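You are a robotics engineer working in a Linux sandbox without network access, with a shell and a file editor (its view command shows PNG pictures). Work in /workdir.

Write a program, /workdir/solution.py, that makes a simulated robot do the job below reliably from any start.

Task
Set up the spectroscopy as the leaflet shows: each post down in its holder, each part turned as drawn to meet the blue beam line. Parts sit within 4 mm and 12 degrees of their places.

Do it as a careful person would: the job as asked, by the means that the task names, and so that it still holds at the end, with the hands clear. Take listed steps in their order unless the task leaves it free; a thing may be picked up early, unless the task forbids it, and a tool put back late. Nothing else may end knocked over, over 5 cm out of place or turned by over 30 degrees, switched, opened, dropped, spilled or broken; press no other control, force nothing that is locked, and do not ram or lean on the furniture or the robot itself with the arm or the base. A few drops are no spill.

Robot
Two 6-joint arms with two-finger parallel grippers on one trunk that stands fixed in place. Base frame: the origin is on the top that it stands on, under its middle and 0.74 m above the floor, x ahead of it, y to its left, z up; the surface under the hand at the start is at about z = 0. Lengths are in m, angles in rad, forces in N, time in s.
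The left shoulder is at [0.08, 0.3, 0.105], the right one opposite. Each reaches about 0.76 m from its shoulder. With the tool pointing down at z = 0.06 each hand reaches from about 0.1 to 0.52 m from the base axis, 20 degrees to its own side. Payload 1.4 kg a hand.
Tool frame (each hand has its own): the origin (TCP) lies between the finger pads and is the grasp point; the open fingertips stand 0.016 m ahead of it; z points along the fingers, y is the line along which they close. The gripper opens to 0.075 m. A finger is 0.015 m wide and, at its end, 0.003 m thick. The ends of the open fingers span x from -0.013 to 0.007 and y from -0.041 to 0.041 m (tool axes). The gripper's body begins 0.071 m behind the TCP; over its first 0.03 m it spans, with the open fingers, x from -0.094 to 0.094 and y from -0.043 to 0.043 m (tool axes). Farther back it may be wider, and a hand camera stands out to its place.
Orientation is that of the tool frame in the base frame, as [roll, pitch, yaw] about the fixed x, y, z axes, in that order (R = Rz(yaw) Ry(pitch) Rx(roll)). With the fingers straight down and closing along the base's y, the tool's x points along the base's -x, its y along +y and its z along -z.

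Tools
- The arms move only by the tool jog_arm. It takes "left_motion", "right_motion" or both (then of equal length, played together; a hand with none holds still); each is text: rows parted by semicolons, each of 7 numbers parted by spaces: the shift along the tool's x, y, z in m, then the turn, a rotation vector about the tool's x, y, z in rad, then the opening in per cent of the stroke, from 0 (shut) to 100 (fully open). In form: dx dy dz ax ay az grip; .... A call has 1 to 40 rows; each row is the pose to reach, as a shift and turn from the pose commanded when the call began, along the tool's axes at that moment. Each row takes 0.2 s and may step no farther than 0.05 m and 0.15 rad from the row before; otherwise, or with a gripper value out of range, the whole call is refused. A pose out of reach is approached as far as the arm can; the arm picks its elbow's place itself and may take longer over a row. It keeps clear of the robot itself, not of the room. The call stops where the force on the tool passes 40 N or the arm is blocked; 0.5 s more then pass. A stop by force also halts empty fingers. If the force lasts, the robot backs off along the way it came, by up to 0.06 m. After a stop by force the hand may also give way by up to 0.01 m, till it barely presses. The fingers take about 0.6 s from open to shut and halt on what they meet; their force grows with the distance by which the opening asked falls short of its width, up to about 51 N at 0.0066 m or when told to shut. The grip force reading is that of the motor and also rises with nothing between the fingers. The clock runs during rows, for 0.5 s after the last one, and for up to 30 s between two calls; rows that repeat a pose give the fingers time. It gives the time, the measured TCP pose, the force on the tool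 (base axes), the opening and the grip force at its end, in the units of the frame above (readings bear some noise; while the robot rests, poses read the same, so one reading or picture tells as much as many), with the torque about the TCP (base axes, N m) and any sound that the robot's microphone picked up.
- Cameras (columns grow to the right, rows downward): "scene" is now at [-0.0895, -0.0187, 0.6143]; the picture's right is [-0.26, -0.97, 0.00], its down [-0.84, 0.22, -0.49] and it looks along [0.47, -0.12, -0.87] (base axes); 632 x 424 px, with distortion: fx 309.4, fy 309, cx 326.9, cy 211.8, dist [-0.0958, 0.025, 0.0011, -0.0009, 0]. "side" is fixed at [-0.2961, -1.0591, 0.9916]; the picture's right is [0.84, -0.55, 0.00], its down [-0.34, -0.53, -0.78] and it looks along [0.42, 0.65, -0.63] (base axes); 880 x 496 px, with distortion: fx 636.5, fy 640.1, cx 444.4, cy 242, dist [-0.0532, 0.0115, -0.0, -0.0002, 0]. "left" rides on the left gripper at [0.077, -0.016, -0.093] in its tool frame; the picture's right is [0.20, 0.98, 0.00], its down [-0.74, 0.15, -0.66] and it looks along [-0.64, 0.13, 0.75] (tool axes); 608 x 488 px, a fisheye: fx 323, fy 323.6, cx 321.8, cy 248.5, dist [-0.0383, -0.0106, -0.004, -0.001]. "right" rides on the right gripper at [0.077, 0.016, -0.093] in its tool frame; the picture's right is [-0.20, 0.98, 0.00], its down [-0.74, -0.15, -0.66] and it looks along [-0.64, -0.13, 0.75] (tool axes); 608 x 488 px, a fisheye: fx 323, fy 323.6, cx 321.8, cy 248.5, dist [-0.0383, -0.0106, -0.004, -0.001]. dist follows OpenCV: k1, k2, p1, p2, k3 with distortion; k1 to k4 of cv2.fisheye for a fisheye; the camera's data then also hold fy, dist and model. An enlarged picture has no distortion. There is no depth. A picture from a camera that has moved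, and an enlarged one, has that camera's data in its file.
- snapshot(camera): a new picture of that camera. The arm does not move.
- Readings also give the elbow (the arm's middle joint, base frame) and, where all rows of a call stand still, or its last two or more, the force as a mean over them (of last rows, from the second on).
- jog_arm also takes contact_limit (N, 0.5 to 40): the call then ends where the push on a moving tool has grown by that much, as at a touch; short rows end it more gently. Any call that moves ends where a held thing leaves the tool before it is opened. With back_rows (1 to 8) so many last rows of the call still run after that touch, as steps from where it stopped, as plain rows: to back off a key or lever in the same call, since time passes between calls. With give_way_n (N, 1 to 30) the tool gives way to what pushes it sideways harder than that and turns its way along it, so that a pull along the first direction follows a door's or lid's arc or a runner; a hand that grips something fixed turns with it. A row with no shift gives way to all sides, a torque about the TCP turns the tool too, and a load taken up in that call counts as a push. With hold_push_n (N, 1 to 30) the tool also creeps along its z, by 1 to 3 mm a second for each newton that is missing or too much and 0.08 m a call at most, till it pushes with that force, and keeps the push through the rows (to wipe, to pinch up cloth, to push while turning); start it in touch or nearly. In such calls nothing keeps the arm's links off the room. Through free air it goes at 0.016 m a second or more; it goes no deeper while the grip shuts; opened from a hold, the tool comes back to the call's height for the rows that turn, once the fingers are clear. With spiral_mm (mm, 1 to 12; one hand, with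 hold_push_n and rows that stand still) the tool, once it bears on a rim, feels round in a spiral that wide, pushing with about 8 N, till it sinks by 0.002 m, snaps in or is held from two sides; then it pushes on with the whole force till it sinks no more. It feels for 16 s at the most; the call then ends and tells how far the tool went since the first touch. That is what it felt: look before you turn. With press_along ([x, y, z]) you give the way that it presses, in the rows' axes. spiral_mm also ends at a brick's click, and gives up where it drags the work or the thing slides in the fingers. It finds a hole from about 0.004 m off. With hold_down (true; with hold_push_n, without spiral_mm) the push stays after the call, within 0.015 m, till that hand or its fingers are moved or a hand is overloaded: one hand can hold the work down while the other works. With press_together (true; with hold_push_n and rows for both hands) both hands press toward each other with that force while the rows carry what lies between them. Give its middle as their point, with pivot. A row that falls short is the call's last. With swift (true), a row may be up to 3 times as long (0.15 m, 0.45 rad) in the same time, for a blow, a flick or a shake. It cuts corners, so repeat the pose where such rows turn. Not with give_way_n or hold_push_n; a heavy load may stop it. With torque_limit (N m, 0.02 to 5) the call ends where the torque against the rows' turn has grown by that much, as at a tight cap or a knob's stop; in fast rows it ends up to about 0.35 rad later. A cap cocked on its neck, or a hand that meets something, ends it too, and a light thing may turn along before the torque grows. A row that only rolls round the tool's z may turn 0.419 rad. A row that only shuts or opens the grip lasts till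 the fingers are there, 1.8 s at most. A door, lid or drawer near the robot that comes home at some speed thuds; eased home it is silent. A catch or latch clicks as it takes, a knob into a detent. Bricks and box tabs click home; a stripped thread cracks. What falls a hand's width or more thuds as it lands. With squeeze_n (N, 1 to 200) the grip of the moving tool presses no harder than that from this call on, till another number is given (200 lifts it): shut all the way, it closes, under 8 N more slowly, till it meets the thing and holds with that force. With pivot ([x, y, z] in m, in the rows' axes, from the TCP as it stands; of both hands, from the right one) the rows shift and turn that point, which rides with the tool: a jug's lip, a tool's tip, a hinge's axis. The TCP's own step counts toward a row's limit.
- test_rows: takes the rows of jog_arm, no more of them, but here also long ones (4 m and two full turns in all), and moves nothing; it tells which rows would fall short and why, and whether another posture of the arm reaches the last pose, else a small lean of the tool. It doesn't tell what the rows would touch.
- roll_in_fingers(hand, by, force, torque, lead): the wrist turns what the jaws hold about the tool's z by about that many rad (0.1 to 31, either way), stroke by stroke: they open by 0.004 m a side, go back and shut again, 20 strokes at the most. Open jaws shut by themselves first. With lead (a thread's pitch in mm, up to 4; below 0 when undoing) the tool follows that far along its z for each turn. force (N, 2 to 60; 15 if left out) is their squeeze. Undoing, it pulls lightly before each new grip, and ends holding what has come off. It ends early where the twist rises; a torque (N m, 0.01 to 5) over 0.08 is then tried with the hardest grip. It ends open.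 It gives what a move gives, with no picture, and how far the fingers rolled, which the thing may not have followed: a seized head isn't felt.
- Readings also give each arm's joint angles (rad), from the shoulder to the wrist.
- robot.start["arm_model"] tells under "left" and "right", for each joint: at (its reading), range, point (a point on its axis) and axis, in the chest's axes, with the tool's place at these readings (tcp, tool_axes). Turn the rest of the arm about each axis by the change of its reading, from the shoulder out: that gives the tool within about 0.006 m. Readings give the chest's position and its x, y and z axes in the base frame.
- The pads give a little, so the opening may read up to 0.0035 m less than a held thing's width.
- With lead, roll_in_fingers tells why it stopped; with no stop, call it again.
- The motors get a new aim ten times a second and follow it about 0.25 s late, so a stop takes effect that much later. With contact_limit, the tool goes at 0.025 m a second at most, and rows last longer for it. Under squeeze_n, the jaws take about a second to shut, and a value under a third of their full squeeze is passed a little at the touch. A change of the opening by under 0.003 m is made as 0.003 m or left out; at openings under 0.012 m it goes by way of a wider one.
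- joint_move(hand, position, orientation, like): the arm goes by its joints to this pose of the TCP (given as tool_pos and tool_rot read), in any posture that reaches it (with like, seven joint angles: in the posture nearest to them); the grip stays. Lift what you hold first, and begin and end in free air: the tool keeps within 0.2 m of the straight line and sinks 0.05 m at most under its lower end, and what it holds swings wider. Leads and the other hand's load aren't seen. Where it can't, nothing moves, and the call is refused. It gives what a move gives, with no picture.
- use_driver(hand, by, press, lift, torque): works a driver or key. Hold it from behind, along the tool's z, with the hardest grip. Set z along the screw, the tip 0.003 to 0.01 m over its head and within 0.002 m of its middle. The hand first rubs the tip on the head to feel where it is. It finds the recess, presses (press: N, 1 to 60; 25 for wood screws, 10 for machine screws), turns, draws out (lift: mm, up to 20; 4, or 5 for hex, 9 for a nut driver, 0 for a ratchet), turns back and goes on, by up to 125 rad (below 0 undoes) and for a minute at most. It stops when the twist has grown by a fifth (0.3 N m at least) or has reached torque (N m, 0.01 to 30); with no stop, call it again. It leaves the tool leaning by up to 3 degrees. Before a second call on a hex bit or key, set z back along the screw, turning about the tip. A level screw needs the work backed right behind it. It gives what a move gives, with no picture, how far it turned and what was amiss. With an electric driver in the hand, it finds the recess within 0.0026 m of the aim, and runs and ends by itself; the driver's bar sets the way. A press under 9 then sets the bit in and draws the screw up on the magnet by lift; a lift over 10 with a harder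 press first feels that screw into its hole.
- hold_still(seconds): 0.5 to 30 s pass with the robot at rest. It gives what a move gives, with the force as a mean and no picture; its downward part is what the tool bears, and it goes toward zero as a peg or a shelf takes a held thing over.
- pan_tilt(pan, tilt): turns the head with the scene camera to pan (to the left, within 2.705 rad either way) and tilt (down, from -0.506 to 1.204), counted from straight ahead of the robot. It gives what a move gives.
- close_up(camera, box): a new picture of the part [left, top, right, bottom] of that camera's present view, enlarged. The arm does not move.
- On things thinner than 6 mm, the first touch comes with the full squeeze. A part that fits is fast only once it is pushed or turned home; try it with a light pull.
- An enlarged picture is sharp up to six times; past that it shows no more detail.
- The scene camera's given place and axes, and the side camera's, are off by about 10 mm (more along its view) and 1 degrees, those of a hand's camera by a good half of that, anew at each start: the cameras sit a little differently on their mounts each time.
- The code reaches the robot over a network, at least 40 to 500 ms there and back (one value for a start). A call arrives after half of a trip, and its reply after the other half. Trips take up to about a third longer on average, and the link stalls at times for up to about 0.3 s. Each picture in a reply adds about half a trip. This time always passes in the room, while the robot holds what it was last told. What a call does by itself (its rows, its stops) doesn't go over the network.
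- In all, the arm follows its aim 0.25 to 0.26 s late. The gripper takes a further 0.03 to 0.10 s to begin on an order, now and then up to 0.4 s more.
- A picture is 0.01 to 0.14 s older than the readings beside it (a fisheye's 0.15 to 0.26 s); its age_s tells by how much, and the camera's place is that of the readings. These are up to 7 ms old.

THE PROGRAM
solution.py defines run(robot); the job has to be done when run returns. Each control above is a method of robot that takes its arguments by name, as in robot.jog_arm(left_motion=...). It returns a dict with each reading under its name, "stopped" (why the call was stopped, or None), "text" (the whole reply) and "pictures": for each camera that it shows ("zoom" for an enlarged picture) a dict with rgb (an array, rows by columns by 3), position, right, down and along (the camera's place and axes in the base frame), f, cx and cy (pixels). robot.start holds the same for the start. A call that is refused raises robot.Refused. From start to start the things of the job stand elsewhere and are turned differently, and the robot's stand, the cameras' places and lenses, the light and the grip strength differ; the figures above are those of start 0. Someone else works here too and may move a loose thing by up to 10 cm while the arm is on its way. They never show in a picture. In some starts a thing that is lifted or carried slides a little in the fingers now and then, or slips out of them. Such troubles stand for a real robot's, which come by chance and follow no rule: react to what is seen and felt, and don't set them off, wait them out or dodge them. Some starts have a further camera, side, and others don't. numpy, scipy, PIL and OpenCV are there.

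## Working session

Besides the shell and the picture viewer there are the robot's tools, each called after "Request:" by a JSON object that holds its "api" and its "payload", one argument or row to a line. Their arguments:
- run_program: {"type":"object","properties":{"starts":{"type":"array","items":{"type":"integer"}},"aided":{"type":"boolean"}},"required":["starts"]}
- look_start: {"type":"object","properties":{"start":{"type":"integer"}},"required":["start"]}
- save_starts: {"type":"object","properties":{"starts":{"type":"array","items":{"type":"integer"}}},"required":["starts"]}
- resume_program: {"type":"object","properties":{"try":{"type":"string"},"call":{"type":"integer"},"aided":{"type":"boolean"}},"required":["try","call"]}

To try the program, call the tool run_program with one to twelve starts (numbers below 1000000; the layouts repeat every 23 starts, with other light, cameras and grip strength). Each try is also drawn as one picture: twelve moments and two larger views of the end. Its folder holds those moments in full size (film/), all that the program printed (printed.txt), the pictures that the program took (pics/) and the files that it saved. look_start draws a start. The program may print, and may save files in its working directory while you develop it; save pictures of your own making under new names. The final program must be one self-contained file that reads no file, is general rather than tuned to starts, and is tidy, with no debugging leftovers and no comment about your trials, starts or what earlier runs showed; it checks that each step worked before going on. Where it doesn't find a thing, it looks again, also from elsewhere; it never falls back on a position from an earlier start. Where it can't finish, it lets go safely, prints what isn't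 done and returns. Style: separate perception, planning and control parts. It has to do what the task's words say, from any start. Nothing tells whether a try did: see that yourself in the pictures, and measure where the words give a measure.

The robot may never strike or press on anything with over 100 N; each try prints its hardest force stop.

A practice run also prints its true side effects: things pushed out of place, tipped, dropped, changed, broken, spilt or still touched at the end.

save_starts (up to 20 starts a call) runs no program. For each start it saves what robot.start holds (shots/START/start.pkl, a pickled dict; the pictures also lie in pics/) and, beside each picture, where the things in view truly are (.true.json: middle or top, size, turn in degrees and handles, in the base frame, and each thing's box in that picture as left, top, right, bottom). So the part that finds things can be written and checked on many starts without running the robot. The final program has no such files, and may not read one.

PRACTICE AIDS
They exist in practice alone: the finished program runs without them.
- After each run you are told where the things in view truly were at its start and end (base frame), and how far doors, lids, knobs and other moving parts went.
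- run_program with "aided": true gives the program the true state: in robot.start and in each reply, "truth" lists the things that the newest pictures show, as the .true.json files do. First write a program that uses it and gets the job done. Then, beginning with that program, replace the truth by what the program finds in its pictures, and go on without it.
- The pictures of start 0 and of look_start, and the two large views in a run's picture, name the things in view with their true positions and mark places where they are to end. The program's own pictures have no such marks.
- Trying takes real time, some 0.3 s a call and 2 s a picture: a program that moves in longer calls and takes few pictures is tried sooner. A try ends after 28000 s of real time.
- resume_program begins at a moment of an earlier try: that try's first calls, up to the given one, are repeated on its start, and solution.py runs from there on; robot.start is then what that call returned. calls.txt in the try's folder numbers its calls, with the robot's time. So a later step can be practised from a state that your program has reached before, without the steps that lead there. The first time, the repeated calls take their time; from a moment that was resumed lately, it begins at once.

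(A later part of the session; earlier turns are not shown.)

```bash
cd /workdir; cat src/plan.py src/goals.py
```

```text
from space import *
#--
# ======================================================================
# Planning, part 2: grasps, and the transfers that take a part to its place
# ======================================================================

BACK = 38 * MM
TIGHT = 2.5 * MM
TRANSFER_COST = 3.0
# How much wider than a part the fingers open, and where on their pads they take it, each with its cost.
SLACKS = ((16 * MM, 0.0), (8 * MM, 1.0))
PAD_POINTS = ((PAD, 0.0), (np.array([-0.5, 0, 11]) * MM, 0.9), (np.array([0.5, 0, 14.5]) * MM, 3.0))


class Grasp:
    """A pose of the tool in a part's frame. The part's own shape leaves the fingers so much slack."""

    def __init__(self, tool, width, slack, cost):
        self.tool, self.width, self.slack, self.cost = tool, width, slack, cost


@lru_cache(maxsize=None)
def grasps_of(kind):
    """Every way, in steps of 15 degrees, to bring the fingers to one of a kind's grips."""
    grasps, shape, camera = [], kind.shape, pose((0.077, 0, -0.094))

    def is_clear(tool, balls):
        centres = apply(tool, balls[:, :3])
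        near = np.all(np.abs(centres - shape.middle) < shape.high - shape.middle + 1.2 * balls[:, 3:] + MM, axis=1)
        return not near.any() or (shape.distances(centres[near]) - 1.2 * balls[near, 3]).min() > MM

    def is_flat(point, axis, width, along):
        faces = point - 6 * MM * along + np.outer(SIGNS, axis) * width / 2
        return shape.depths(faces).min(1).max() < 0.7 * MM

    for point, axis, width, cost in kind.grips:
        shut = hand_balls(width + 3 * MM, camera)
        sweeps = [np.concatenate([hand_balls(width + slack * share, camera) - (0, 0, back, 0) for share in (0.6, 1)
                                  for back in (0, 7 * MM, 15 * MM, 25 * MM, BACK)]) for slack, _ in SLACKS]
        first = unit(np.cross(axis, X if abs(axis[0]) < 0.9 else Y))
        for closing, along in ((s * axis, turn(axis * k * np.pi / 12) @ first) for s in SIGNS for k in range(24)):
            axes = np.c_[np.cross(closing, along), closing, along]
            for pad, surcharge in PAD_POINTS[:2 + is_flat(point, axis, width, along)]:
                tool = pose(point - axes @ pad, axes)
                if (along[2] < 0.3 or not kind.has_post or not kind.stands) and is_clear(tool, shut):
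                    slack = next((slack for (slack, _), sweep in zip(SLACKS, sweeps) if is_clear(tool, sweep)), None)
                    grasps += [Grasp(tool, width, slack, cost + surcharge)] if slack else []
    return grasps


class Place:
    """A pose in which a part may be left: in a holder (by number), on carriers, or loose."""

    def __init__(self, where, cost=0.0, holder=None, carriers=(), final=False):
        self.pose, self.cost, self.holder, self.carriers, self.final = where, cost, holder, carriers, final
        self.lift = 41 * MM if holder is not None else 30 * MM


class Rating:
    """What each grasp costs each arm at a place: to hold the part there (0), and to lift it too (1).

    Till an entry is checked for room, its cost is the least that it could be."""

    def __init__(self, place, count):
        self.place, self.costs = place, np.full((2, 2, count), np.inf)
        self.q, self.openings = np.zeros((3, 2, count, 6), np.float32), np.zeros((2, count))
        self.checked, self.batch = np.zeros((2, count), bool), 8


class Transfer:
    """One grasp of one arm takes a part from place to place, or swings it round in its holder."""

    def __init__(self, arm, grasp, source, target, openings, cost=0.0, swing=None):
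        self.arm, self.grasp, self.source, self.target = arm, grasp, source, target
        self.openings, self.cost, self.swing = openings, cost, swing


def holder_of(world, part):
    """Number of the holder that a part's post is in, or None."""
    local = inverse(world.board) @ part.pose
    distances = np.linalg.norm(HOLDERS - local[:2, 3], axis=1)
    inside = distances.min() < 5 * MM and local[2, 2] > 0.98 and local[2, 3] < HOLDER_TOP - 5 * MM
    return int(distances.argmin()) if part.kind.has_post and inside else None


def in_holder(world, number, yaw):
    return world.board @ pose((*HOLDERS[number], HOLDER_FLOOR), turn(Z * yaw))


class Planner:
    """Finds the cheapest chain of transfers that brings one part to one of its goals.

    Shunned are tool poses (arm, pose, cost) at which something went wrong before."""

    def __init__(self, world, arms, space_of, part, shunned, ignored=()):
        self.world, self.arms, self.space_of, self.part = world, arms, space_of, part
        self.shunned, self.ignored, self.grasps = shunned, [part, *ignored], list(grasps_of(part.kind))
        self.bearer = next((arm for arm in arms if arm.held is part), None)
        if self.bearer:
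            self.grasps.append(Grasp(inverse(self.bearer.hold), self.bearer.grasp.width, self.bearer.grasp.slack, 0.0))
        self.tools, self.widths, self.slacks, self.own_costs = (
            np.array([getattr(grasp, name) for grasp in self.grasps]) for name in ("tool", "width", "slack", "cost"))
        self.start = self.rate(Place(part.pose, holder=None if self.bearer else holder_of(world, part),
                                     carriers=world.under(part)))
        if self.bearer:
            self.start.costs[:], self.start.checked[:] = np.inf, True
            self.start.costs[1, arms.index(self.bearer), -1] = 0

    def rate(self, place):
        """Rates the grasps at a place by reach and lean alone."""
        rating, tools = Rating(place, len(self.grasps)), place.pose @ self.tools
        tips = np.array([(x, y, 15.5, 0) for x in (-5.3, 6.6) for y in (-1, 1)]) * MM
        heights = [moved_balls(tools, balls)[..., 2] - balls[:, 3] for balls in (tips, HAND_CORNERS)]
        floor = BOARD_TOP if place.holder is not None else 0.0
        numbers = np.flatnonzero((heights[0].min(1) - np.abs(tools[:, 2, 1]) * self.widths / 2 > floor)
                                 & (heights[1].min(1) > floor) & (tools[:, 2, 2] < -0.07))
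        tools = tools[numbers]
        for side, arm in enumerate(self.arms):
            q, margins = arm.model.solve(np.array([tools, tools @ pose(-Z * BACK), pose(Z * place.lift) @ tools]))
            margins = np.minimum.accumulate(np.where(np.abs(q - q[0]).max(2) < 0.8, margins, -1))[1:]
            cost = (np.arccos(-tools[:, 2, 2].clip(-1, 1)) / 0.9) ** 2 + self.own_costs[numbers] / 2
            for tool, surcharge in ((tool, surcharge) for other, tool, surcharge in self.shunned if other is arm):
                apart = np.linalg.norm((tools - tool)[:, :3] / (0.6, 0.6, 0.6, 0.03), axis=(1, 2))
                cost = cost + surcharge * np.exp(-apart ** 2)
            rating.q[:, side, numbers] = q
            rating.costs[:, side, numbers] = np.where(margins > 0.03, cost + 1.5 * ramp(margins, 0.15, 0.03), np.inf)
        return rating

    def check(self, rating, side, order):
        """Adds the cost of lacking room and sight to a batch of an arm's grasps, taken in this order."""
        numbers = order[~rating.checked[side, order] & np.isfinite(rating.costs[0, side, order])][:rating.batch]
        rating.checked[side, numbers], rating.batch = True, min(2 * rating.batch, 128)
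        arm, place = self.arms[side], rating.place
        space, least = self.space_of(arm, self.ignored, place.carriers), np.full((2, len(numbers)), np.inf)
        for slack, surcharge in SLACKS:
            openings = np.minimum(self.widths[numbers] + slack, STROKE)
            worth = (self.slacks[numbers] >= slack) & (least[1] > surcharge + 0.5)
            for opening in np.unique(openings[worth]):
                some = np.flatnonzero(worth & (openings == opening))
                q = rating.q[:, side, numbers[some]].reshape(-1, 6).astype(float)
                room, own = np.minimum.accumulate(space.gaps(q, opening)[:2].reshape(2, 3, -1), axis=1)[:, 1:]
                costs = 5 * ramp(room, 15 * MM, TIGHT) ** 2 + 5 * ramp(own, 30 * MM, 0) ** 2 + surcharge
                costs[(room < TIGHT) | (own < 0)] = np.inf
                better = (costs[1] < least[1, some]) | (np.isinf(least[1, some]) & (costs[0] < least[0, some]))
                least[:, some[better]], rating.openings[side, numbers[some[better]]] = costs[:, better], opening
        if place.holder is not None or place.final:
            cameras = arm.model.tool(rating.q[2, side, numbers].astype(float)) @ arm.model.camera
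            sights = apply(self.world.board, DOTS) - cameras[:, None, :3, 3]
            dots = ((unit(sights) @ cameras[:, :3, 2:3])[..., 0] > 0.8).sum(1)
            least += 2 * ramp(dots, 25, 5)
        rating.costs[:, side, numbers] += least

    def links(self, source, ratings):
        """The best transfer from a rated place to each of the others: (target, cost, costs, ratings passed, swing)."""
        for target in ratings:
            yield target, source.costs[1] + target.costs[1], [source, target], None
        ring = [rating for rating in ratings if rating.place.holder == source.place.holder is not None]
        for sign in SIGNS:
            swings = [(sign * (heading(r.place.pose) - heading(source.place.pose)) + 0.01) % (2 * np.pi) - 0.01
                      for r in ring]
            passed, last_swing, worst = [source], 0.0, source.costs[0]
            for swing, target in sorted(zip(swings, ring), key=lambda pair: pair[0]):
                if swing - last_swing > 0.6:
                    break
                steady = np.abs(target.q[0] - passed[-1].q[0]).max(2) < 1.0
                worst = np.where(steady, np.maximum(worst, target.costs[0]), np.inf)
                passed, last_swing = passed + [target], swing
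                yield target, source.costs[0] + worst + 0.2 * swing - 1.0, passed, sign * swing

    def shortest(self, ratings, limit):
        """Cost and links of the cheapest chain by the ratings as they stand."""
        chains, done = {self.start: (0.0, [])}, set()
        rest = TRANSFER_COST - 1 + min(rating.costs[0].min() for rating in ratings if rating.place.final)
        while len(done) < len(chains):
            source = min((r for r in chains if r not in done), key=lambda r: chains[r][0] + rest * (not r.place.final))
            cost, chain = chains[source]
            if source.place.final:
                return cost, chain
            done.add(source)
            for target, costs, passed, swing in self.links(source, ratings):
                total = cost + TRANSFER_COST + costs.min() + target.place.cost
                if total + rest * (not target.place.final) < limit and total < chains.get(target, (np.inf,))[0]:
                    chains[target] = (total, chain + [(costs, passed, swing)])
        return np.inf, []

    def cheapest(self, ratings, limit=60.0):
        """Checks the room along the cheapest chain till one holds. Gives its cost and its transfers."""
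        while True:
            cost, chain = self.shortest(ratings, limit)
            transfers, sure = [], True
            for costs, passed, swing in chain:
                side, number = np.unravel_index(np.argmin(costs), costs.shape)
                for rating in passed:
                    if not rating.checked[side, number]:
                        self.check(rating, side, np.argsort(costs[side], kind="stable"))
                        sure = False
                ends = passed[0], passed[-1]
                transfers.append(Transfer(self.arms[side], self.grasps[number], *(end.place for end in ends),
                                          [end.openings[side, number] for end in ends], costs[side, number], swing))
            if sure:
                return cost, transfers

    def is_free(self, where, margin, carriers=()):
        points = apply(where, self.part.shape.hull_points)
        return all(thing.shape.distances(apply(inverse(thing.pose), points)).min() > margin
                   for thing in self.world.things(but=[self.part, self.world.plate, *carriers])
                   if np.linalg.norm(thing.centre - points[0]) < thing.shape.radius + 0.15)

    def holder_places(self, number, yaws, cost):
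        poses, holder = [in_holder(self.world, number, yaw) for yaw in yaws], self.world.holders[number]
        return [Place(where, cost, number) for where in poses if self.is_free(where, 3 * MM, [holder])]

    def table_spots(self):
        """Free spots of the table, among the things that are known to stand on it."""
        things, kind = self.world.things(but=[self.part]), self.part.kind
        hull = ConvexHull([thing.centre[:2] for thing in things + [self.part]] + self.world.trodden).equations
        spots, chosen = grid_over(((0.15, 0.55), (-0.6, 0.6)), 0.02), []
        spots = spots[(spots[:, :2] @ hull[:, :2].T + hull[:, 2]).max(1) < 0]
        room = np.min([thing.shape.distances(apply(inverse(thing.pose), spots + Z * z)) for thing in things
                       for z in (0.02, 0.07)], axis=0)
        room = np.minimum(room - kind.shape.radius, 0.05)
        for wish in [self.part.centre] + [(x, y * s, 0) for x, y in ((0.25, 0.05), (0.35, 0.35)) for s in SIGNS]:
            apart = np.min([np.linalg.norm(spots - other, axis=1) for other in chosen + [Z]], axis=0)
            chosen.append(spots[np.argmax(room - 0.15 * np.linalg.norm(spots - wish, axis=1) - (apart < 0.08))])
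        return chosen

    def table_places(self):
        """Places on the table, with the part lying as it does or, by a quarter turn at most, nearer to its usual way."""
        shape, kind, up = self.part.shape, self.part.kind, self.part.pose[2, :3]
        rests = [rest @ twin[:3, :3] for rest in kind.usual_rests + kind.other_rests for twin in kind.symmetries]
        steady = [rest for rest in rests if not kind.has_post or rest[2, 2] < 0.9]
        present = max(steady, key=lambda rest: rest[2] @ up)
        usual = kind.usual_rests[0] if not kind.has_post or not kind.stands else present
        between = max(steady, key=lambda rest: min(rest[2] @ up, rest[2] @ usual[2]))
        chosen = [usual] if kind.name == "cell" and abs(up[0]) < 0.5 else [present, between, usual]
        chosen = [rest for k, rest in enumerate(chosen) if all(rest[2] @ other[2] < 0.99 for other in chosen[:k])]
        poses = [pose(spot - rotation @ shape.middle * (1, 1, 0) - Z * lowest(shape, pose(rotation=rotation)), rotation)
                 for spot in self.table_spots() for rotation in (spin @ rest for rest in chosen for spin in spins(8))]
        return [Place(where, 6.0 if kind.has_post and up[2] > 0.9 else 1.5) for where in poses
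                if self.is_free(where, 10 * MM) and self.world.plate.shape.distances(
                    apply(inverse(self.world.board) @ where, shape.hull_points) * (1, 1, 0) + Z * 0.015).min() > 5 * MM]

    def spare_places(self, barred):
        """Places to leave the part in for a while: empty holders other than the barred ones, and the table."""
        taken = [*barred] + [holder_of(self.world, part) for part in self.world.parts if not part.held]
        numbers = [number for number in range(len(HOLDERS)) if number not in taken and self.part.kind.has_post]
        return [place for number in numbers
                for place in self.holder_places(number, np.arange(6) * np.pi / 3, 1.0)] + self.table_places()

    def leave(self, places):
        """Transfers that bring the part to any one of the places."""
        ratings = [self.rate(Place(p.pose, p.cost, p.holder, p.carriers, final=True)) for p in places]
        transfers = self.cheapest(ratings)[1] if places else []
        for transfer in transfers:
            transfer.target = next(place for place in places if place.pose is transfer.target.pose)
        return transfers

    def plan(self, goals, thorough):
        """Cost and transfers to one of the goals, by way of other places only where that pays."""
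        ratings, own = [self.rate(goal) for goal in goals], goals[0].holder
        best = self.cheapest(ratings)
        if own is not None and (best[0] > TRANSFER_COST + 5 or self.start.place.holder == own):
            yaw = heading(inverse(self.world.board) @ goals[0].pose)
            yaws = [yaw + k * np.pi / 6 for k in range(12) if k % (12 // self.part.kind.fold)]
            ratings += [self.rate(place) for place in self.holder_places(own, yaws, 0.0)]
            best = self.cheapest(ratings)
        if thorough and best[0] > 2 * TRANSFER_COST + 6 and np.isfinite(self.start.costs[1]).any():
            ratings += [self.rate(place) for place in self.spare_places([own])]
            best = self.cheapest(ratings, min(best[0] + 0.01, 60.0))
        return best
from plan import *
#--
# ======================================================================
# Planning, part 3: what the leaflet asks for
# ======================================================================

def nearest_twin(part, wanted):
    """Among the poses that look the same as a part's, the one nearest to a wanted pose."""
    where = min((part.pose @ twin for twin in part.kind.symmetries), key=lambda p: gap(p, wanted)[1])
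    if part.kind.name == "cell":
        roll = turn_vector(inverse(where) @ wanted)[0]
        where = where @ turned_about(np.eye(4), part.shape.middle, turn(X * roll))
    return where


def misfit(part, goal):
    """How far a part is from a goal, as a share of what is aimed at, which is well inside the task's limits."""
    error = pose_error(nearest_twin(part, goal), goal, part.shape.middle)
    return max(np.linalg.norm(error[:2]) / (3 * MM), abs(error[2]) / (2.6 * MM), np.linalg.norm(error[3:]) / 0.1)


def goals_of(world, name):
    """The places that meet a step of the leaflet; none, while the part that bears them is not set up."""
    kind, seat, degrees = STEPS[name]
    if kind.has_post:
        number = int(np.argmin(np.linalg.norm(HOLDERS - np.array(seat) * MM, axis=1)))
        return [Place(in_holder(world, number, np.radians(degrees)) @ twin, holder=number, final=True)
                for twin in kind.symmetries]
    carriers = [part_of(world, other, 2.0) for other in seat[1:]]
    if not all(carriers):
        return []
    period = 2 * np.pi / carriers[0].kind.fold
    drawn = heading(world.board) + np.radians(degrees) - heading(carriers[0].pose)
    where = carriers[0].pose @ pose(Z * seat[0] * MM, turn(Z * period * round(drawn / period)))
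    return [Place(where @ twin, carriers=carriers, final=True) for twin in kind.symmetries]


def part_of(world, name, tolerance):
    """The part that meets a step of the leaflet, or None."""
    return next((part for goal in goals_of(world, name)[:1] for part in world.parts
                 if part.kind is STEPS[name][0] and not part.held and misfit(part, goal.pose) < tolerance), None)
```

```bash
cd /workdir; cat src/job.py src/hands.py
```

```text
from hands import *
#--
# ======================================================================
# The job
# ======================================================================

TRIES_PER_STEP = 12


class Job:
    def __init__(self, robot):
        self.scout = Scout(robot)
        self.world, self.arms, self.hands = self.scout.world, self.scout.arms, Hands(self.scout)
        self.accepted, self.shunned, self.tries = set(), {}, dict.fromkeys(STEPS, 0)

    def is_done(self, name):
        """Whether a step is met. Once it was, or after many tries, the task's own limits are enough."""
        lenient = name in self.accepted or self.tries[name] > TRIES_PER_STEP // 2
        return part_of(self.world, name, 1.5 if lenient else 1.0) is not None

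    def planner(self, part):
        return Planner(self.world, self.arms, self.scout.space, part, self.shunned)

    def plan(self, name):
        """The part to take for a step, and its transfers."""
        taken = [part_of(self.world, other, 1.5) for other in STEPS if other != name]
        parts = [part for part in self.world.parts if part.kind is STEPS[name][0] and part not in taken]
        best = (np.inf, [], None)
        for effort in (1, 2):
            for part in [part for part in parts if part.held] or parts:
                cost, chain = self.planner(part).plan(goals_of(self.world, name), self.world.under(part), effort)
                best = min(best, (cost, chain, part), key=lambda plan: plan[0])
            if best[0] < 13:
                break
        trace('plan', name, best)
        return best[2], best[1]

    def attempt(self, part, transfer):
        """Makes a transfer, and puts right what is known of the table if it fails."""
        try:
            self.hands.carry_out(part, transfer)
        except Lost as lost:
            print(lost)
            self.scout.find_again(lost.part)
        except BoardMoved as moved:
            print(moved)
            self.scout.find_board_again()
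        except Changed as change:
            print(change)
        except Trouble as trouble:
            print(trouble)
            for grasp in (transfer.grasp, transfer.arm.grasp):
                self.shunned[transfer.arm, grasp] = self.shunned.get((transfer.arm, grasp), 0) + 1.5

    def set_down(self):
        """Frees the hands: what they hold goes back to where it came from, or to any free place."""
        for arm in self.arms:
            for _ in range(3):
                if arm.held:
                    chain = self.planner(arm.held).refuge(self.hands.source)
                    self.attempt(arm.held, chain[0] if chain else Transfer(arm, arm.grasp, None, self.hands.source, 0))

    def do_step(self, name):
        failures = 0
        while not self.is_done(name) and goals_of(self.world, name) and self.tries[name] < TRIES_PER_STEP:
            self.tries[name] += 1
            part, chain = self.plan(name)
            if not chain and not any(arm.held for arm in self.arms):
                break
            if chain:
                self.attempt(part, chain[0])
            failures = failures + 1 if any(arm.held for arm in self.arms) else 0
            if failures > 2 or not chain:
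                self.set_down()
        self.set_down()
        if self.is_done(name):
            self.accepted.add(name)
        trace('step', name, self.is_done(name))

    def run(self):
        self.scout.survey()
        for _ in range(3):
            for name in STEPS:
                try:
                    self.do_step(name)
                except Trouble as trouble:
                    print(trouble)
            self.scout.review()
            if all(map(self.is_done, STEPS)):
                break


def run(robot):
    job = Job(robot)
    try:
        job.run()
        job.set_down()
        for arm in job.arms:
            job.scout.park(arm)
    except (Trouble, robot.Refused) as trouble:
        print(trouble)
    undone = [name for name in STEPS if job.world.plate is None or not job.is_done(name)]
    print("Not done: " + ", ".join(undone) if undone else "All parts are set up.")
from scout import *
#--
# ======================================================================
# Control: picking up and putting down
# ======================================================================

def rings(radius, count):
    """Shifts to try: none, then rings of them, those along x first."""
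    angles = [(ring, k * np.pi / (3 * ring) + back) for ring in range(1, count + 1) for k in range(3 * ring)
              for back in (0, np.pi)]
    return np.array([(0, 0, 0)] + [ring * radius * np.array([np.cos(a), np.sin(a), 0]) for ring, a in angles])


# How deep each thing goes into its seat, and the shifts to try where it stands on the seat's rim.
POST_SEAT = HOLDER_TOP - HOLDER_FLOOR, rings(2.6 * MM, 2)
SEATS = {"cube": (5 * MM, rings(1.5 * MM, 1)), "cell": (10 * MM, np.outer([0, 3, -3], X) * MM),
         "jacket": (11 * MM, np.outer([0, 1, -1, 0, 2, -2, 3, -3], X) * MM)}


class Hands:
    def __init__(self, scout):
        self.scout, self.world, self.source = scout, scout.world, None

    def lookout(self, arm, part, grasp):
        """Joint angles near a grasp, with room to spare, from which the hand sees the part."""
        space, tool = self.scout.space(arm), part.pose @ grasp.tool
        backed, margins = arm.model.solve(np.array([tool @ pose(-Z * back) for back in (BACK, 0.06, 0.08)]))
        usable = (margins >= min(margins[0], 0.05)) & (np.abs(backed - backed[0]).max(1) < 0.6)
        options = np.array([lift(q, height) for q in backed[usable] for height in (0, 0.02, 0.04)
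                            for lift in (space.hoisted, space.raised)])
        points = apply(part.pose, part.shape.hull_points)
        merits = [arm.share_in_sight(q, points) - 0.2 * np.abs(q - backed[0]).max() for q in options]
        return options[np.argmax(ramp(space.clearance(options, grasp.opening), -0.02, 0.025) * 3 + merits)]

    def pick(self, arm, part, grasp, place):
        """Closes the fingers on a part, steering by the hand's camera."""
        scout, planned, name = self.scout, part.pose, part.kind.name
        arm.opening = grasp.opening
        scout.go(arm, self.lookout(arm, part, grasp))
        for shift, back in ((5 * MM, BACK), (1.5 * MM, 0.0)):
            scout.inspect(arm, part, shift)
            part.pose = nearest_twin(part, planned)
            target = part.pose @ grasp.tool
            distance, angle = gap(target, planned @ grasp.tool)
            if distance > 15 * MM or angle > 0.2:
                raise Changed(f"the {name} lies differently than planned for")
            q, margins = arm.solve(np.array([target @ pose(-Z * way) for way in np.linspace(0, BACK, 4)]))
            if margins.min() < 0 or scout.space(arm, [part], place.carriers).gaps(q, grasp.opening)[0].min() < 0.5 * MM:
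                raise Trouble(f"there is no room for the fingers at the {name}")
            if not arm.permits(q[::-1]):
                raise Trouble(f"the arm would come too near the robot at the {name}")
            if not arm.straight(target @ pose(-Z * back), 0.4 if back else 0.25):
                raise Trouble(f"the hand was stopped on its way to the {name}")
            arm.settle(target @ pose(-Z * back), PAD, 3 * MM if back else 1.2 * MM)
        hold = inverse(arm.tool) @ part.pose
        arm.grip(0.0, squeeze_n=part.kind.squeeze)
        trace('closed', arm, part, grasp, target)
        if abs(arm.width - grasp.width) > 5.5 * MM:
            self.let_go(arm, grasp)
            part.information = belief(part.pose, 4 * MM, 0.1)[1]
            raise Trouble(f"the fingers did not close on the {name} as they should")
        arm.take(part, grasp, squared(hold, grasp))
        self.source = place

    def lift(self, arm, place):
        """Draws the held part straight up out of its place, and checks that it came along."""
        in_bore = arm.held.kind.has_post and arm.held.pose[2, 2] > 0.95
        arm.straight(shifted(arm.tool, Z * place.lift), 0.2 if in_bore else 0.3, trembling=in_bore)
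        self.check_in_hand(arm, self.scout.look(arm, place.pose[:3, 3]))

    def check_in_hand(self, arm, view):
        """Measures how the part sits in the fingers, in which it may have slid."""
        arm.check_hold()
        part, tool = arm.held, arm.tool
        blockers, expected = self.world.things(but=[part]) + arm.fingers(), tool @ arm.first_hold
        steady = belief(expected, np.array([1.2, 0.5, 1.2]) * MM, (0.012, 0.015, 0.012), tool[:3, :3])
        where = fit_pose(view, part.shape, tool @ arm.hold, [steady], blockers, 3 * MM)[0]
        score = first = likeness(view, part.shape, where, blockers)[0]
        sliding = belief(expected, np.array([8, 1, 8]) * MM, (0.03, 0.3, 0.03), tool[:3, :3])
        starts = [expected]
        if score < 0.45:
            starts += [shifted(turned_about(expected, apply(tool, PAD), turn(tool[:3, 1] * angle)), -Z * drop)
                       for angle in (-0.4, -0.2, 0, 0.2, 0.4) for drop in (0, 8 * MM)]
        for start in starts:
            slid = fit_pose(view, part.shape, start, [sliding], blockers, 6 * MM)[0]
            slid_score = 0.9 * likeness(view, part.shape, slid, blockers)[0]
            if slid_score > max(score, 0.15):
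                score, where, arm.first_hold = slid_score, slid, inverse(tool) @ slid
        trace('inhand', arm, view, where, first, score)
        if score > 0.15:
            arm.hold = inverse(tool) @ where
        part.pose = tool @ arm.hold

    def watch(self, arm, place, learning=False):
        """Looks at the held part and at where it goes."""
        view = self.scout.look(arm, place.pose[:3, 3], learning)
        self.check_in_hand(arm, view)
        if place.final or place.holder is not None:
            self.scout.check_board(arm, view)
        if place.carriers and place.final:
            carrier = place.carriers[0]
            on_carrier = inverse(carrier.pose) @ place.pose
            carrier.information = seated_information(carrier)
            score, in_sight, again = refit(view, carrier, self.world.things(but=[carrier]) + arm.fingers(), 0.5 * MM)
            trace('update', view, carrier, again, score, in_sight)
            if score > SEEN:
                carrier.pose = again.pose
                place.pose = carrier.pose @ on_carrier

    def put(self, arm, place):
        """Takes the held part to a place and lowers it into it, feeling for the way in where it stands on a rim."""
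        part, in_seat = arm.held, place.holder is not None or place.final
        depth, shifts = SEATS.get(part.kind.name, POST_SEAT) if in_seat else (0.0, np.zeros((1, 3)))

        def tool_at(height, shift=0.0):
            return shifted(place.pose, Z * height + shift) @ inverse(arm.hold)

        q, margins = arm.model.solve(np.array([tool_at(place.lift), tool_at(0)]))
        if margins.min() < 0:
            raise Changed(f"the place is out of reach with the {part.kind.name} as it is held")
        self.scout.go(arm, q[0], place.carriers)
        self.watch(arm, place, learning=True)
        axes = turn(Z * heading(arm.tool if part.kind.has_post else place.pose))
        for number, shift in enumerate(shifts @ axes.T):
            above = depth + (3.5 * MM if in_seat else 7 * MM)
            far = gap(arm.tool, tool_at(above, shift))
            arm.straight(tool_at(above, shift))
            if number or far[1] > 0.04 or in_seat:
                self.watch(arm, place)
            arm.settle(tool_at(above, shift), arm.hold[:3, 3], 0.6 * MM)
            if self.lower(arm, place, max(depth - 10 * MM, -2.5 * MM), shift) < depth - 2.3 * MM or not in_seat:
                break
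        else:
            arm.straight(tool_at(place.lift))
            raise Trouble(f"the {part.kind.name} did not go in")
        self.press_home(arm, place, shift)

    def lower(self, arm, place, height, shift=0.0):
        """Aims the held part at a height over a place. Gives the height that it gets to."""
        arm.straight(shifted(place.pose, Z * height + shift) @ inverse(arm.hold), 0.15, touching=True, trembling=True)
        arm.check_hold()
        error = pose_error(arm.tool @ arm.hold, place.pose, np.zeros(3))
        trace('down', arm, height, error)
        return error[2]

    def press_home(self, arm, place, shift=0.0):
        """Lowers the held part till it bears on its place, and lets go."""
        part = arm.held
        for height in np.array([-2.5, -5.5, -8.5]) * MM:
            reached = self.lower(arm, place, height, shift)
            if height + 1.5 * MM < reached < 3 * MM:
                break
        seated = place.holder is not None or place.final
        part.pose = place.pose
        part.information = seated_information(part) if seated else belief(part.pose, 3 * MM, 0.05)[1]
        arm.follow([arm.q], touching=True, calm=False)
        self.let_go(arm, arm.grasp)

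    def swing(self, arm, place, angle):
        """Turns the held part where it stands in its holder."""
        axis = place.pose[:3, 3]
        angle += wrap(heading(place.pose) - heading(arm.tool @ arm.hold) - angle)
        turns = np.linspace(0, angle, int(abs(angle) / 0.15) + 2)[1:]
        if not arm.along([turned_about(arm.tool, axis, turn(Z * a)) for a in turns], 0.6, touching=True):
            arm.check_hold()
            place = Place(turned_about(place.pose, axis, turn(Z * (heading(arm.tool @ arm.hold) - heading(place.pose)))),
                          holder=place.holder)
        self.press_home(arm, place)

    def let_go(self, arm, grasp):
        arm.release()
        arm.grip(grasp.opening - 4 * MM)
        arm.back_off(BACK)

    def carry_out(self, part, transfer):
        """Makes one transfer and looks at what came of it."""
        arm = transfer.arm
        if arm.held is None:
            self.pick(arm, part, transfer.grasp, transfer.source)
            if transfer.swing is None:
                self.lift(arm, transfer.source)
        if transfer.swing is None:
            self.put(arm, transfer.target)
        else:
            self.swing(arm, transfer.target, transfer.swing)
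        self.scout.inspect(arm, part, 1.5 * MM)


def squared(hold, grasp):
    """A part's pose in the tool frame, once the closing fingers have centred and aligned it."""
    pad = apply(hold @ grasp.tool, PAD)
    hold = turned_about(hold, pad, turn_between((hold @ grasp.tool)[:3, 1], Y))
    return shifted(hold, -Y * pad[1])
```

```bash
cd /workdir; cat src/scout.py src/arm.py
```

```text
from goals import *
#--
# ======================================================================
# Control: moving about, and looking
# ======================================================================

HEAD_SWEEP = ((0.0, 0.0), (0.5, 0.32), (0.9, 0.64), (-0.5, -0.32), (-0.9, -0.64))
SEEN = 0.22


class Scout:
    """Takes the arms and the head round to build up and correct the picture of the table."""

    def __init__(self, robot):
        self.robot, self.head_error = robot, np.eye(4)
        self.arms = [Arm(robot, side) for side in ("left", "right")]
        self.world = World([arm.chain.base for arm in self.arms])
        self.random, self.missed = np.random.default_rng(1), set()

    def other(self, arm):
        return self.arms[self.arms[0] is arm]

    def space(self, arm, ignored=(), carriers=()):
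        return Space(self.world, arm, self.other(arm), ignored, carriers)

    def go(self, arm, q, carriers=()):
        """Takes an arm to the joint angles by a free path, with the other arm out of the way."""
        if q is not PARK:
            self.park(self.other(arm))
        for _ in range(3):
            if arm.travel(self.space(arm, carriers=carriers).route(q, self.random), calm=q is not PARK):
                arm.correction = np.eye(4)
                return
            arm.check_hold()
        raise Trouble("the arm was stopped on its way")

    def tour(self, arm, target, distances, count):
        """Takes the hand's camera to viewpoints round a target; yields at each one that it gets to."""
        postures = self.space(arm).viewpoints(target, distances, count, self.random)
        while postures:
            try:
                self.go(arm, postures.pop(np.argmin(np.abs(np.array(postures) - arm.q).max(1))))
            except Trouble as trouble:
                if isinstance(trouble, Lost):
                    raise
                continue
            yield self.look(arm, target) if arm.model.calibrated else arm.look()

    def park(self, arm):
        if np.abs(arm.q - PARK).max() > 0.15:
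            self.go(arm, PARK)

    def head_picture(self, points=None):
        """The scene camera's whole view, or the part of it that shows the points, enlarged."""
        if points is None:
            view = self.head_view = View(self.robot.snapshot(camera="scene")["pictures"]["scene"])
        else:
            pixels, size = self.head_view.project(points), np.array(self.head_view.size)
            half = size * np.clip((np.ptp(pixels, axis=0) / size).max(), 1 / 6, 0.99) / 2
            middle = np.clip((pixels.min(0) + pixels.max(0)) / 2, half, size - half)
            box = [int(value) for value in np.r_[middle - half, middle + half]]
            view = View(self.robot.close_up(camera="scene", box=box)["pictures"]["zoom"])
        view.pose = view.stated @ self.head_error
        return view

    def head_standpoint(self, area):
        """Whole and enlarged views of an area from the head, with the robot's own parts that block them."""
        for arm in self.arms:
            self.park(arm)
        views, corners = [], np.array([(a * 0.13, b * 0.19, z) for a in SIGNS for b in SIGNS for z in (0, 0.1)])
        for pan, y in HEAD_SWEEP:
            if area[1][0] - 0.16 < y < area[1][1] + 0.16:
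                self.robot.pan_tilt(pan=pan, tilt=1.0)
                views.append(self.head_picture())
                views += [self.head_picture(corners + (x, y, 0)) for x in (0.12, 0.34, 0.56)
                          if area[0][0] - 0.12 < x < area[0][1] + 0.12]
        return views, [np.concatenate([POLE_BALLS[:9]] + [arm.balls() for arm in self.arms])]

    def hand_standpoint(self, arm, view):
        return [view], arm.fingers() + [np.r_[POLE_BALLS, self.other(arm).balls(), arm_balls(arm.chain, arm.q)[:12]]]

    def find_board(self, views, blockers, turns, area):
        score, board = find_fixture(views, BOARD, "black", turns, area, 9 * MM, blockers, 0.02)
        if score < 0.25:
            raise Trouble("the breadboard was not found")
        return board

    def survey(self):
        """Finds the board, calibrates the cameras and the arms on it, and finds everything else."""
        for arm in self.arms:
            for corners in ([arm.q - np.eye(6)[1] * 0.5, PARK], [PARK], [PARK]):
                if arm.travel(corners, calm=False):
                    break
        head = views, blockers = self.head_standpoint(self.world.area)
        board = self.find_board(views[::4], blockers, spins(60), ((0.1, 0.52), (-0.48, 0.48)))
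        self.head_error, board = calibrate_head(views, board, blockers)
        self.world.put_board(board)
        find_fixtures(self.world, views, blockers[0])
        find_missing(self.world, [head], [head], 0, self.world.area)
        standpoints = [head]
        for arm in sorted(self.arms, key=lambda arm: -np.linalg.norm(arm.chain.base - board[:3, 3])):
            standpoints += self.calibrate(arm)
        self.search(standpoints)
        self.world.trodden = [part.centre[:2] for part in self.world.parts]

    def calibrate(self, arm):
        """Looks at the board from several postures to learn the errors of an arm and its camera."""
        world, shots = self.world, []
        for _ in range(3):
            shots += [(view, arm.q) for view in self.tour(arm, world.board[:3, 3], (0.22, 0.32), 6)]
            if not shots:
                continue
            arm.model.camera = camera_from_fingers([shot[0] for shot in shots], arm.width, arm.model.stated_camera)
            arm.model.sightings = []
            for view, q in shots:
                view.pose = arm.model.tool(q) @ arm.model.camera
                if fit := sight_board(view, world.board, arm.fingers(arm.model.tool(q))):
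                    arm.model.learn(q, world.board @ inverse(fit[0]), apply(world.board, fit[1]))
            if len(arm.model.sightings) >= 4:
                break
        else:
            raise Trouble(f"the {arm.side} arm could not be calibrated")
        trace('calibrated', arm)
        arm.model.calibrated = True
        for view, q in shots:
            view.pose = arm.model.tool(q) @ arm.model.camera
        return [([view], arm.fingers(arm.model.tool(q)) + [np.r_[POLE_BALLS, self.other(arm).balls(PARK)]]) for view, q in shots]

    def search(self, standpoints, near=()):
        """Looks for the missing parts: where they may be, then all over, and in more and more ways."""
        world, hints, visited = self.world, [], []
        for thoroughness in (0, 1):
            hints += find_missing(world, standpoints[:1], standpoints, thoroughness, world.area)
        sweep = [(arm.chain.base + (x, out * np.sign(arm.chain.base[1]), 0.03), 0.2)
                 for arm in sorted(self.arms, key=lambda arm: -np.abs(arm.q - PARK).max())
                 for x, out in ((0.12, 0.0), (0.1, 0.2), (0.45, 0.15), (0.48, -0.15))]
        spots = [(point, 0.13) for point in near]
        while missing_kinds(world) and len(visited) < 20:
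            hints = [(score, part) for score, part in hints if part.kind in dict(missing_kinds(world))
                     and all(np.linalg.norm(part.centre - spot) > 0.03 for spot in visited)]
            score, part = max(hints, key=lambda hint: hint[0], default=(0, None))
            if not spots and not sweep and score < 0.08:
                break
            spot, reach = (spots.pop() if spots else (part.centre, 0.04) if score > 0.08 + 0.02 * len(visited)
                           or not sweep else sweep.pop(0))
            visited.append(spot)
            arm = min(self.arms, key=lambda arm: np.linalg.norm(arm.chain.base - spot))
            fresh = [self.hand_standpoint(arm, view) for view in self.tour(arm, spot, (0.17, 0.28), 2)]
            standpoints += fresh
            for thoroughness in range(2 + (reach < 0.15)):
                hints += find_missing(world, fresh, standpoints, thoroughness, area_round(spot, reach, world.area))
        find_missing(world, standpoints[:1] + standpoints[:0:-2], standpoints, 2, world.area)
        trace('world', self, standpoints)

    def find_again(self, gone):
        """Looks for a part that is not where it was, and for any other that has left its place with it."""
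        world = self.world
        world.parts.remove(gone)
        head, doubted = self.head_standpoint(world.area), [gone]
        for part in [part for part in world.parts if not part.held]:
            share, weight, _ = credit(world, part, [head])
            if weight > 0.5 and share < 0.12:
                world.parts.remove(part)
                doubted.append(part)
        self.search([head], [part.centre * (1, 1, 0) + 0.03 * Z for part in doubted])
        for part in doubted[1:]:
            if part.kind in dict(missing_kinds(world)) and not overlaps(world, part, world.parts):
                world.parts.append(part)

    def find_board_again(self):
        """Finds the board anew from the head; the parts on it have gone along."""
        world, before = self.world, self.world.board
        views, blockers = self.head_standpoint(area_round(before[:3, 3], 0.15))
        turns = [before[:3, :3] @ turn(Z * angle) for angle in np.arange(-0.8, 0.81, 0.1)]
        calibration = calibrate_head(views, self.find_board(views, blockers, turns, area_round(before[:3, 3], 0.13)))
        if calibration is None:
            raise Trouble("the breadboard's dots were not found")
        for part in self.on_board():
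            part.pose = calibration[1] @ inverse(before) @ part.pose
        world.put_board(calibration[1])

    def on_board(self):
        back = inverse(self.world.board)
        return [part for part in self.world.parts
                if not part.held and np.all(np.abs(apply(back, part.centre)[:2]) < PLATE.high[:2])]

    def look(self, arm, point, learning=False):
        """A picture from the hand. Dots of the board near the point correct the hand's pose."""
        view, board = arm.look(), self.world.board
        near = np.linalg.norm((point - board[:3, 3])[:2]) < 0.2
        fit = fit_dots(view, board, 6 * MM, 5, (3 * MM, 0.004)) if near else None
        if fit:
            camera = board @ inverse(fit[0])
            if learning:
                arm.model.learn(arm.q, camera, apply(board, fit[1]))
            trace('dots', arm, camera, point)
            arm.correction = camera @ inverse(arm.model.tool(arm.q) @ arm.model.camera)
            view.pose = camera
        view.on_dots = bool(fit)
        return view

    def check_board(self, arm, view):
        """Raises BoardMoved unless the holders are where they are expected in a picture from the hand."""
        things = self.world.things() + arm.fingers()
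        sights = np.array([likeness(view, HOLDER, holder.pose, [thing for thing in things if thing is not holder])
                           for holder in self.world.holders])
        scores = sights[sights[:, 1] > 0.4, 0]
        trace('holders', view.on_dots, scores)
        if len(scores) > 1 and scores.max() < (0.15 if view.on_dots else 0.25):
            raise BoardMoved("the breadboard is not where it was")

    def inspect(self, arm, part, shift):
        """Fits a part and its neighbours anew from the hand. Where no dots tell the hand's pose, they do."""
        world, view = self.world, self.look(arm, part.centre)
        blockers, settled = self.hand_standpoint(arm, view)[1], self.on_board()
        if part in settled:
            self.check_board(arm, view)
        near = [thing for thing in world.parts + world.stands if thing is part or thing not in settled
                and np.linalg.norm(thing.centre - part.centre) < 0.07 + thing.shape.radius + part.shape.radius]
        fits = {thing: refit(view, thing, world.things(but=[thing]) + blockers,
                             0.7 * MM if view.on_dots and thing in settled else shift) for thing in near}
        moves = [again.centre - thing.centre for thing, (score, in_sight, again) in fits.items()
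                 if score > 0.3 and in_sight > 0.4]
        back = pose(-np.median(moves, axis=0) if moves and not view.on_dots else 0)
        trace('registered', back, len(moves))
        arm.correction, view.pose = back @ arm.correction, back @ view.pose
        for thing in sorted(set(near) - set(world.stands), key=lambda thing: thing is not part):
            score, in_sight, again = fits[thing]
            again.pose = back @ again.pose
            if score < 0.35 if thing is part else score < 0.1 and in_sight > 0.7:
                score, again = max((score, again), self.seek_nearby(view, thing, blockers), key=lambda find: find[0])
            if thing is part or gap(again.pose, thing.pose)[0] > 0.01:
                trace('update', view, thing, again, score, in_sight)
            if score > (SEEN if thing is part else 0.3) and (thing is part or in_sight > 0.4):
                thing.pose, thing.information = again.pose, again.information
            elif thing is part or (score < 0.1 and in_sight > 0.7 and thing.kind not in self.missed):
                self.missed.add(thing.kind)
                raise Lost(thing, "is not where it was")

    def seek_nearby(self, view, part, blockers):
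        """The best score of a part round where it was, lessened for being only one view's, and the part there."""
        world, finds = self.world, [(0.0, part)]
        world.parts.remove(part)
        for thoroughness in (0, 1):
            found = search_parts(world, [view], part.kind, 1, blockers, area_round(part.centre, 0.12), thoroughness)
            finds += [(0.85 * score, again) for score, again in found[:1] if score > 0.33 + 0.07 * thoroughness]
            if len(finds) > 1:
                break
        world.parts.append(part)
        return max(finds, key=lambda find: find[0])

    def review(self):
        """Looks at the parts on the board from several sides, and notes how each one stands."""
        world = self.world
        arm = max(self.arms, key=lambda arm: min(np.abs(arm.q - PARK).max(), 0.2)
                  - np.linalg.norm(arm.chain.base - world.board[:3, 3]))
        standpoints = []
        for view in self.tour(arm, world.board[:3, 3] + 0.07 * Z, (0.19, 0.26), 4):
            self.check_board(arm, view)
            standpoints.append(self.hand_standpoint(arm, view))
        for part in self.on_board():
            part.information, part.seen_in = seated_information(part), None
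            share, weight, again = credit(world, part, standpoints, 0.7 * MM)
            trace('review', part, again, share, weight)
            if weight > 1.5 and share < 0.12:
                return self.find_again(part)
            part.pose = again.pose
from calib import *
#--
# ======================================================================
# Control: one arm
# ======================================================================

# Friction makes each joint trail its command by about TRAIL. A tremor that dies away cancels that.
TRAIL = np.array([4.5, 11, 7, 8, 7, 7]) * 1e-3
TREMOR = np.array([2.2, -1.8, 1.4, -1.1, 0.8, -0.5, 0])
TREMOR_SIGNS = np.array([(1, 1, a, b, c, 1) for a in SIGNS for b in SIGNS for c in SIGNS])


class Arm:
    """Moves an arm by joint angles. Its aim is where it would come to rest, if nothing held it."""

    def __init__(self, robot, side):
        self.robot, self.side = robot, side
        self.chain = Chain(robot.start["arm_model"][side], np.array(robot.start["chest position"]))
        self.model = ArmModel(self.chain, 1 if side == "left" else -1)
        self.correction, self.opening = np.eye(4), STROKE
        self.held = self.grasp = self.hold = self.first_hold = self.hold_width = None
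        self.lens = View(robot.start["pictures"][side])
        self.read(robot.start)
        self.aim, self.lead = self.q, np.zeros(6)

    def read(self, reply):
        """Takes in a reply. Its tool pose tells the joint angles more finely than their own readings."""
        rounded = np.array(reply[self.side + "_joint angles"])[self.chain.used]
        rotation = Rotation.from_euler("xyz", reply[self.side + "_tool_rot"]).as_matrix()
        fine = self.chain.solve(pose(reply[self.side + "_tool_pos"], rotation))[0]
        self.q = fine if np.abs(fine - rounded).max() < 0.03 else rounded
        self.width, self.stopped = reply[self.side + "_width"], reply.get("stopped")

    @property
    def tool(self):
        """True pose of the fingers."""
        return self.correction @ self.model.tool(self.q)

    def solve(self, tools):
        return self.model.solve(inverse(self.correction) @ tools)

    def balls(self, q=None):
        """Balls that cover the arm and its hand, as it stands or at other joint angles."""
        q = self.q if q is None else q
        hand = moved_balls(self.model.tool(q), hand_balls(self.width, self.model.camera))
        return np.r_[arm_balls(self.chain, q), hand[hand[:, 3] > 0]]

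    def look(self):
        """A new picture from the hand."""
        view = View(self.robot.snapshot(camera=self.side)["pictures"][self.side])
        view.pose = self.tool @ self.model.camera
        return view

    def fingers(self, tool=None, width=None):
        tool, width = self.tool if tool is None else tool, width or self.width
        return [Thing(FINGERS[sign], tool @ pose(Y * sign * width / 2), halo=1.2 * MM) for sign in SIGNS]

    def share_in_sight(self, q, points):
        """The share of the points that the hand's camera would see from other joint angles."""
        tool = self.model.tool(q)
        self.lens.pose = tool @ self.model.camera
        return 1 - hidden(self.lens, points, self.fingers(tool, self.opening)).mean()

    def motion(self, path, opening):
        """The argument that gives the robot a path of joint angles as rows."""
        rows = inverse(self.chain.forward(self.aim + self.lead)) @ self.chain.forward(path)
        texts, turned = [], np.zeros(3)
        for row in rows:
            short = turn_vector(row)
            turned = min((short, short - 2 * np.pi * unit(short)), key=lambda way: np.linalg.norm(way - turned))
            texts.append(" ".join(f"{value:.5f}" for value in (*row[:3, 3], *turned, 100 * opening / STROKE)))
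        return {self.side + "_motion": ";".join(texts)}

    def permits(self, path, opening=None):
        """Whether the robot itself finds a path in reach and clear of its body."""
        path = path[np.linspace(0, len(path) - 1, min(len(path), 40)).round().astype(int)]
        try:
            reply = self.robot.test_rows(**self.motion(path, self.opening if opening is None else opening))
        except self.robot.Refused:
            return True
        trace('permits', reply["text"])
        return "fall short" not in reply["text"]

    def send(self, aims, leads, **options):
        """Commands joint angles, each with its lead. Tells whether all of them were run."""
        for first in range(0, len(aims), 30):
            some_aims, some_leads = aims[first:first + 30], leads[first:first + 30]
            reply = self.robot.jog_arm(**self.motion(some_aims + some_leads, self.opening), **options)
            self.read(reply)
            trace('move', self, some_aims, some_leads, reply)
            self.aim, self.lead = some_aims[-1], some_leads[-1]
            if reply["stopped"] or "out of reach" in reply["text"]:
                self.aim, self.lead = self.q, np.zeros(6)
                return False
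        return True

    def follow(self, path, touching=False, trembling=False, calm=True):
        """Runs through joint angles, and calms the joints' friction at the end.

        Unless the hand is touching something, the next move counts from where this one got to."""
        sways = self.chain.forward(path[-1] + TRAIL * TREMOR_SIGNS) - self.chain.forward(path[-1])
        tremor = TRAIL * TREMOR_SIGNS[np.linalg.norm(sways[:, :3] @ (0, 0, 0.04, 1), axis=1).argmin()]
        leads = [self.lead]
        for step in np.diff(np.r_[[self.aim], path], axis=0):
            leads.append(np.sign(step) * TRAIL + (leads[-1] - np.sign(step) * TRAIL) * np.exp(-np.abs(step) / 0.003))
        leads = 1.8 * np.outer((-1) ** np.arange(len(path), 0, -1), tremor) if trembling else np.array(leads[1:])
        if calm:
            ending = TREMOR[2 * trembling:]
            path, leads = np.r_[path, [path[-1]] * len(ending)], np.r_[leads, np.outer(ending, tremor)]
        done = self.send(np.array(path), leads)
        if not touching:
            self.aim = self.q
        return done

    def paced(self, corners, pace):
        """Rows along straight lines through joint angles, easing in and out; pace 1 is the fastest."""
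        corners = np.r_[[self.aim], corners]
        fine = np.concatenate([np.linspace(a, b, 10, endpoint=False) for a, b in zip(corners, corners[1:])]
                              + [corners[-1:]])
        tools = self.chain.forward(fine)
        effort = np.max([np.linalg.norm(np.diff(tools[:, :3, 3], axis=0), axis=1) / 0.034,
                         np.linalg.norm(np.diff(tools[:, :3, :3], axis=0), axis=(1, 2)) / (0.105 * np.sqrt(2)),
                         np.abs(np.diff(fine, axis=0)).max(1) / 0.105], axis=0) / pace
        length = np.r_[0, np.cumsum(effort + 1e-9)]
        steps = np.r_[0.5, np.ones(max(int(np.ceil(length[-1] - 1)), 0)), 0.5] if length[-1] > 0.5 else np.ones(1)
        marks = np.cumsum(steps) * length[-1] / steps.sum()
        return np.transpose([np.interp(marks, length, angles) for angles in fine.T])

    def travel(self, corners, pace=1.0, **manner):
        return self.follow(self.paced(corners, pace), **manner)

    def along(self, tools, pace=0.3, **manner):
        """Moves the fingers through poses."""
        corners, margins = self.solve(np.array(tools))
        if margins.min() < -0.01 or np.abs(np.diff(np.r_[[self.aim], corners], axis=0)).max() > 1.0:
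            raise Trouble("the arm can't follow the line")
        return self.travel(corners, pace, **manner)

    def straight(self, target, pace=0.3, **manner):
        start = self.correction @ self.model.tool(self.aim)
        return self.along([blend(start, target, share) for share in np.linspace(0, 1, 6)[1:]], pace, **manner)

    def settle(self, target, point, tolerance):
        """Corrects the fingers' pose till a point that rides with them is where it should be."""
        for _ in range(3):
            error = pose_error(self.tool, target, point)
            if np.linalg.norm(error[:3] * (1, 1, 0.6)) < tolerance and np.linalg.norm(error[3:]) < 20 * tolerance:
                break
            self.straight(target)

    def grip(self, opening, **options):
        """Opens or shuts the fingers, and waits till they have stopped."""
        self.opening = float(np.clip(opening, 0, STROKE))
        self.send(np.array([self.aim] * 2), np.array([self.lead] * 2), **options)
        for _ in range(5):
            width = self.width
            if opening > 0 and abs(width - self.opening) < 2 * MM:
                break
            self.send(self.aim[None], self.lead[None])
            if abs(self.width - width) < 0.4 * MM:
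                break

    def back_off(self, distance):
        """Draws the fingers back along their length, as far as the arm can."""
        tools = np.array([self.tool @ pose(-Z * distance * share) for share in np.linspace(0.2, 1, 5)])
        limits = self.chain.limits
        self.travel(np.clip(self.solve(tools)[0], limits[:, 0] + 0.02, limits[:, 1] - 0.02), 0.3)

    def take(self, part, grasp, hold):
        """Notes that the fingers hold a part, whose pose in the tool frame is given."""
        self.held, self.grasp, self.hold_width, part.held = part, grasp, self.width, True
        self.hold = self.first_hold = hold

    def release(self):
        if self.held:
            self.held.held, self.held = False, None

    def check_hold(self):
        """Raises Lost if the fingers have closed on nothing."""
        part = self.held
        if part and self.stopped:
            self.grip(0.0)
        if part and self.width < min(self.hold_width - 6 * MM, 0.5 * self.hold_width):
            part.pose = self.tool @ self.hold
            self.release()
            raise Lost(part, "slipped out of the fingers")
```

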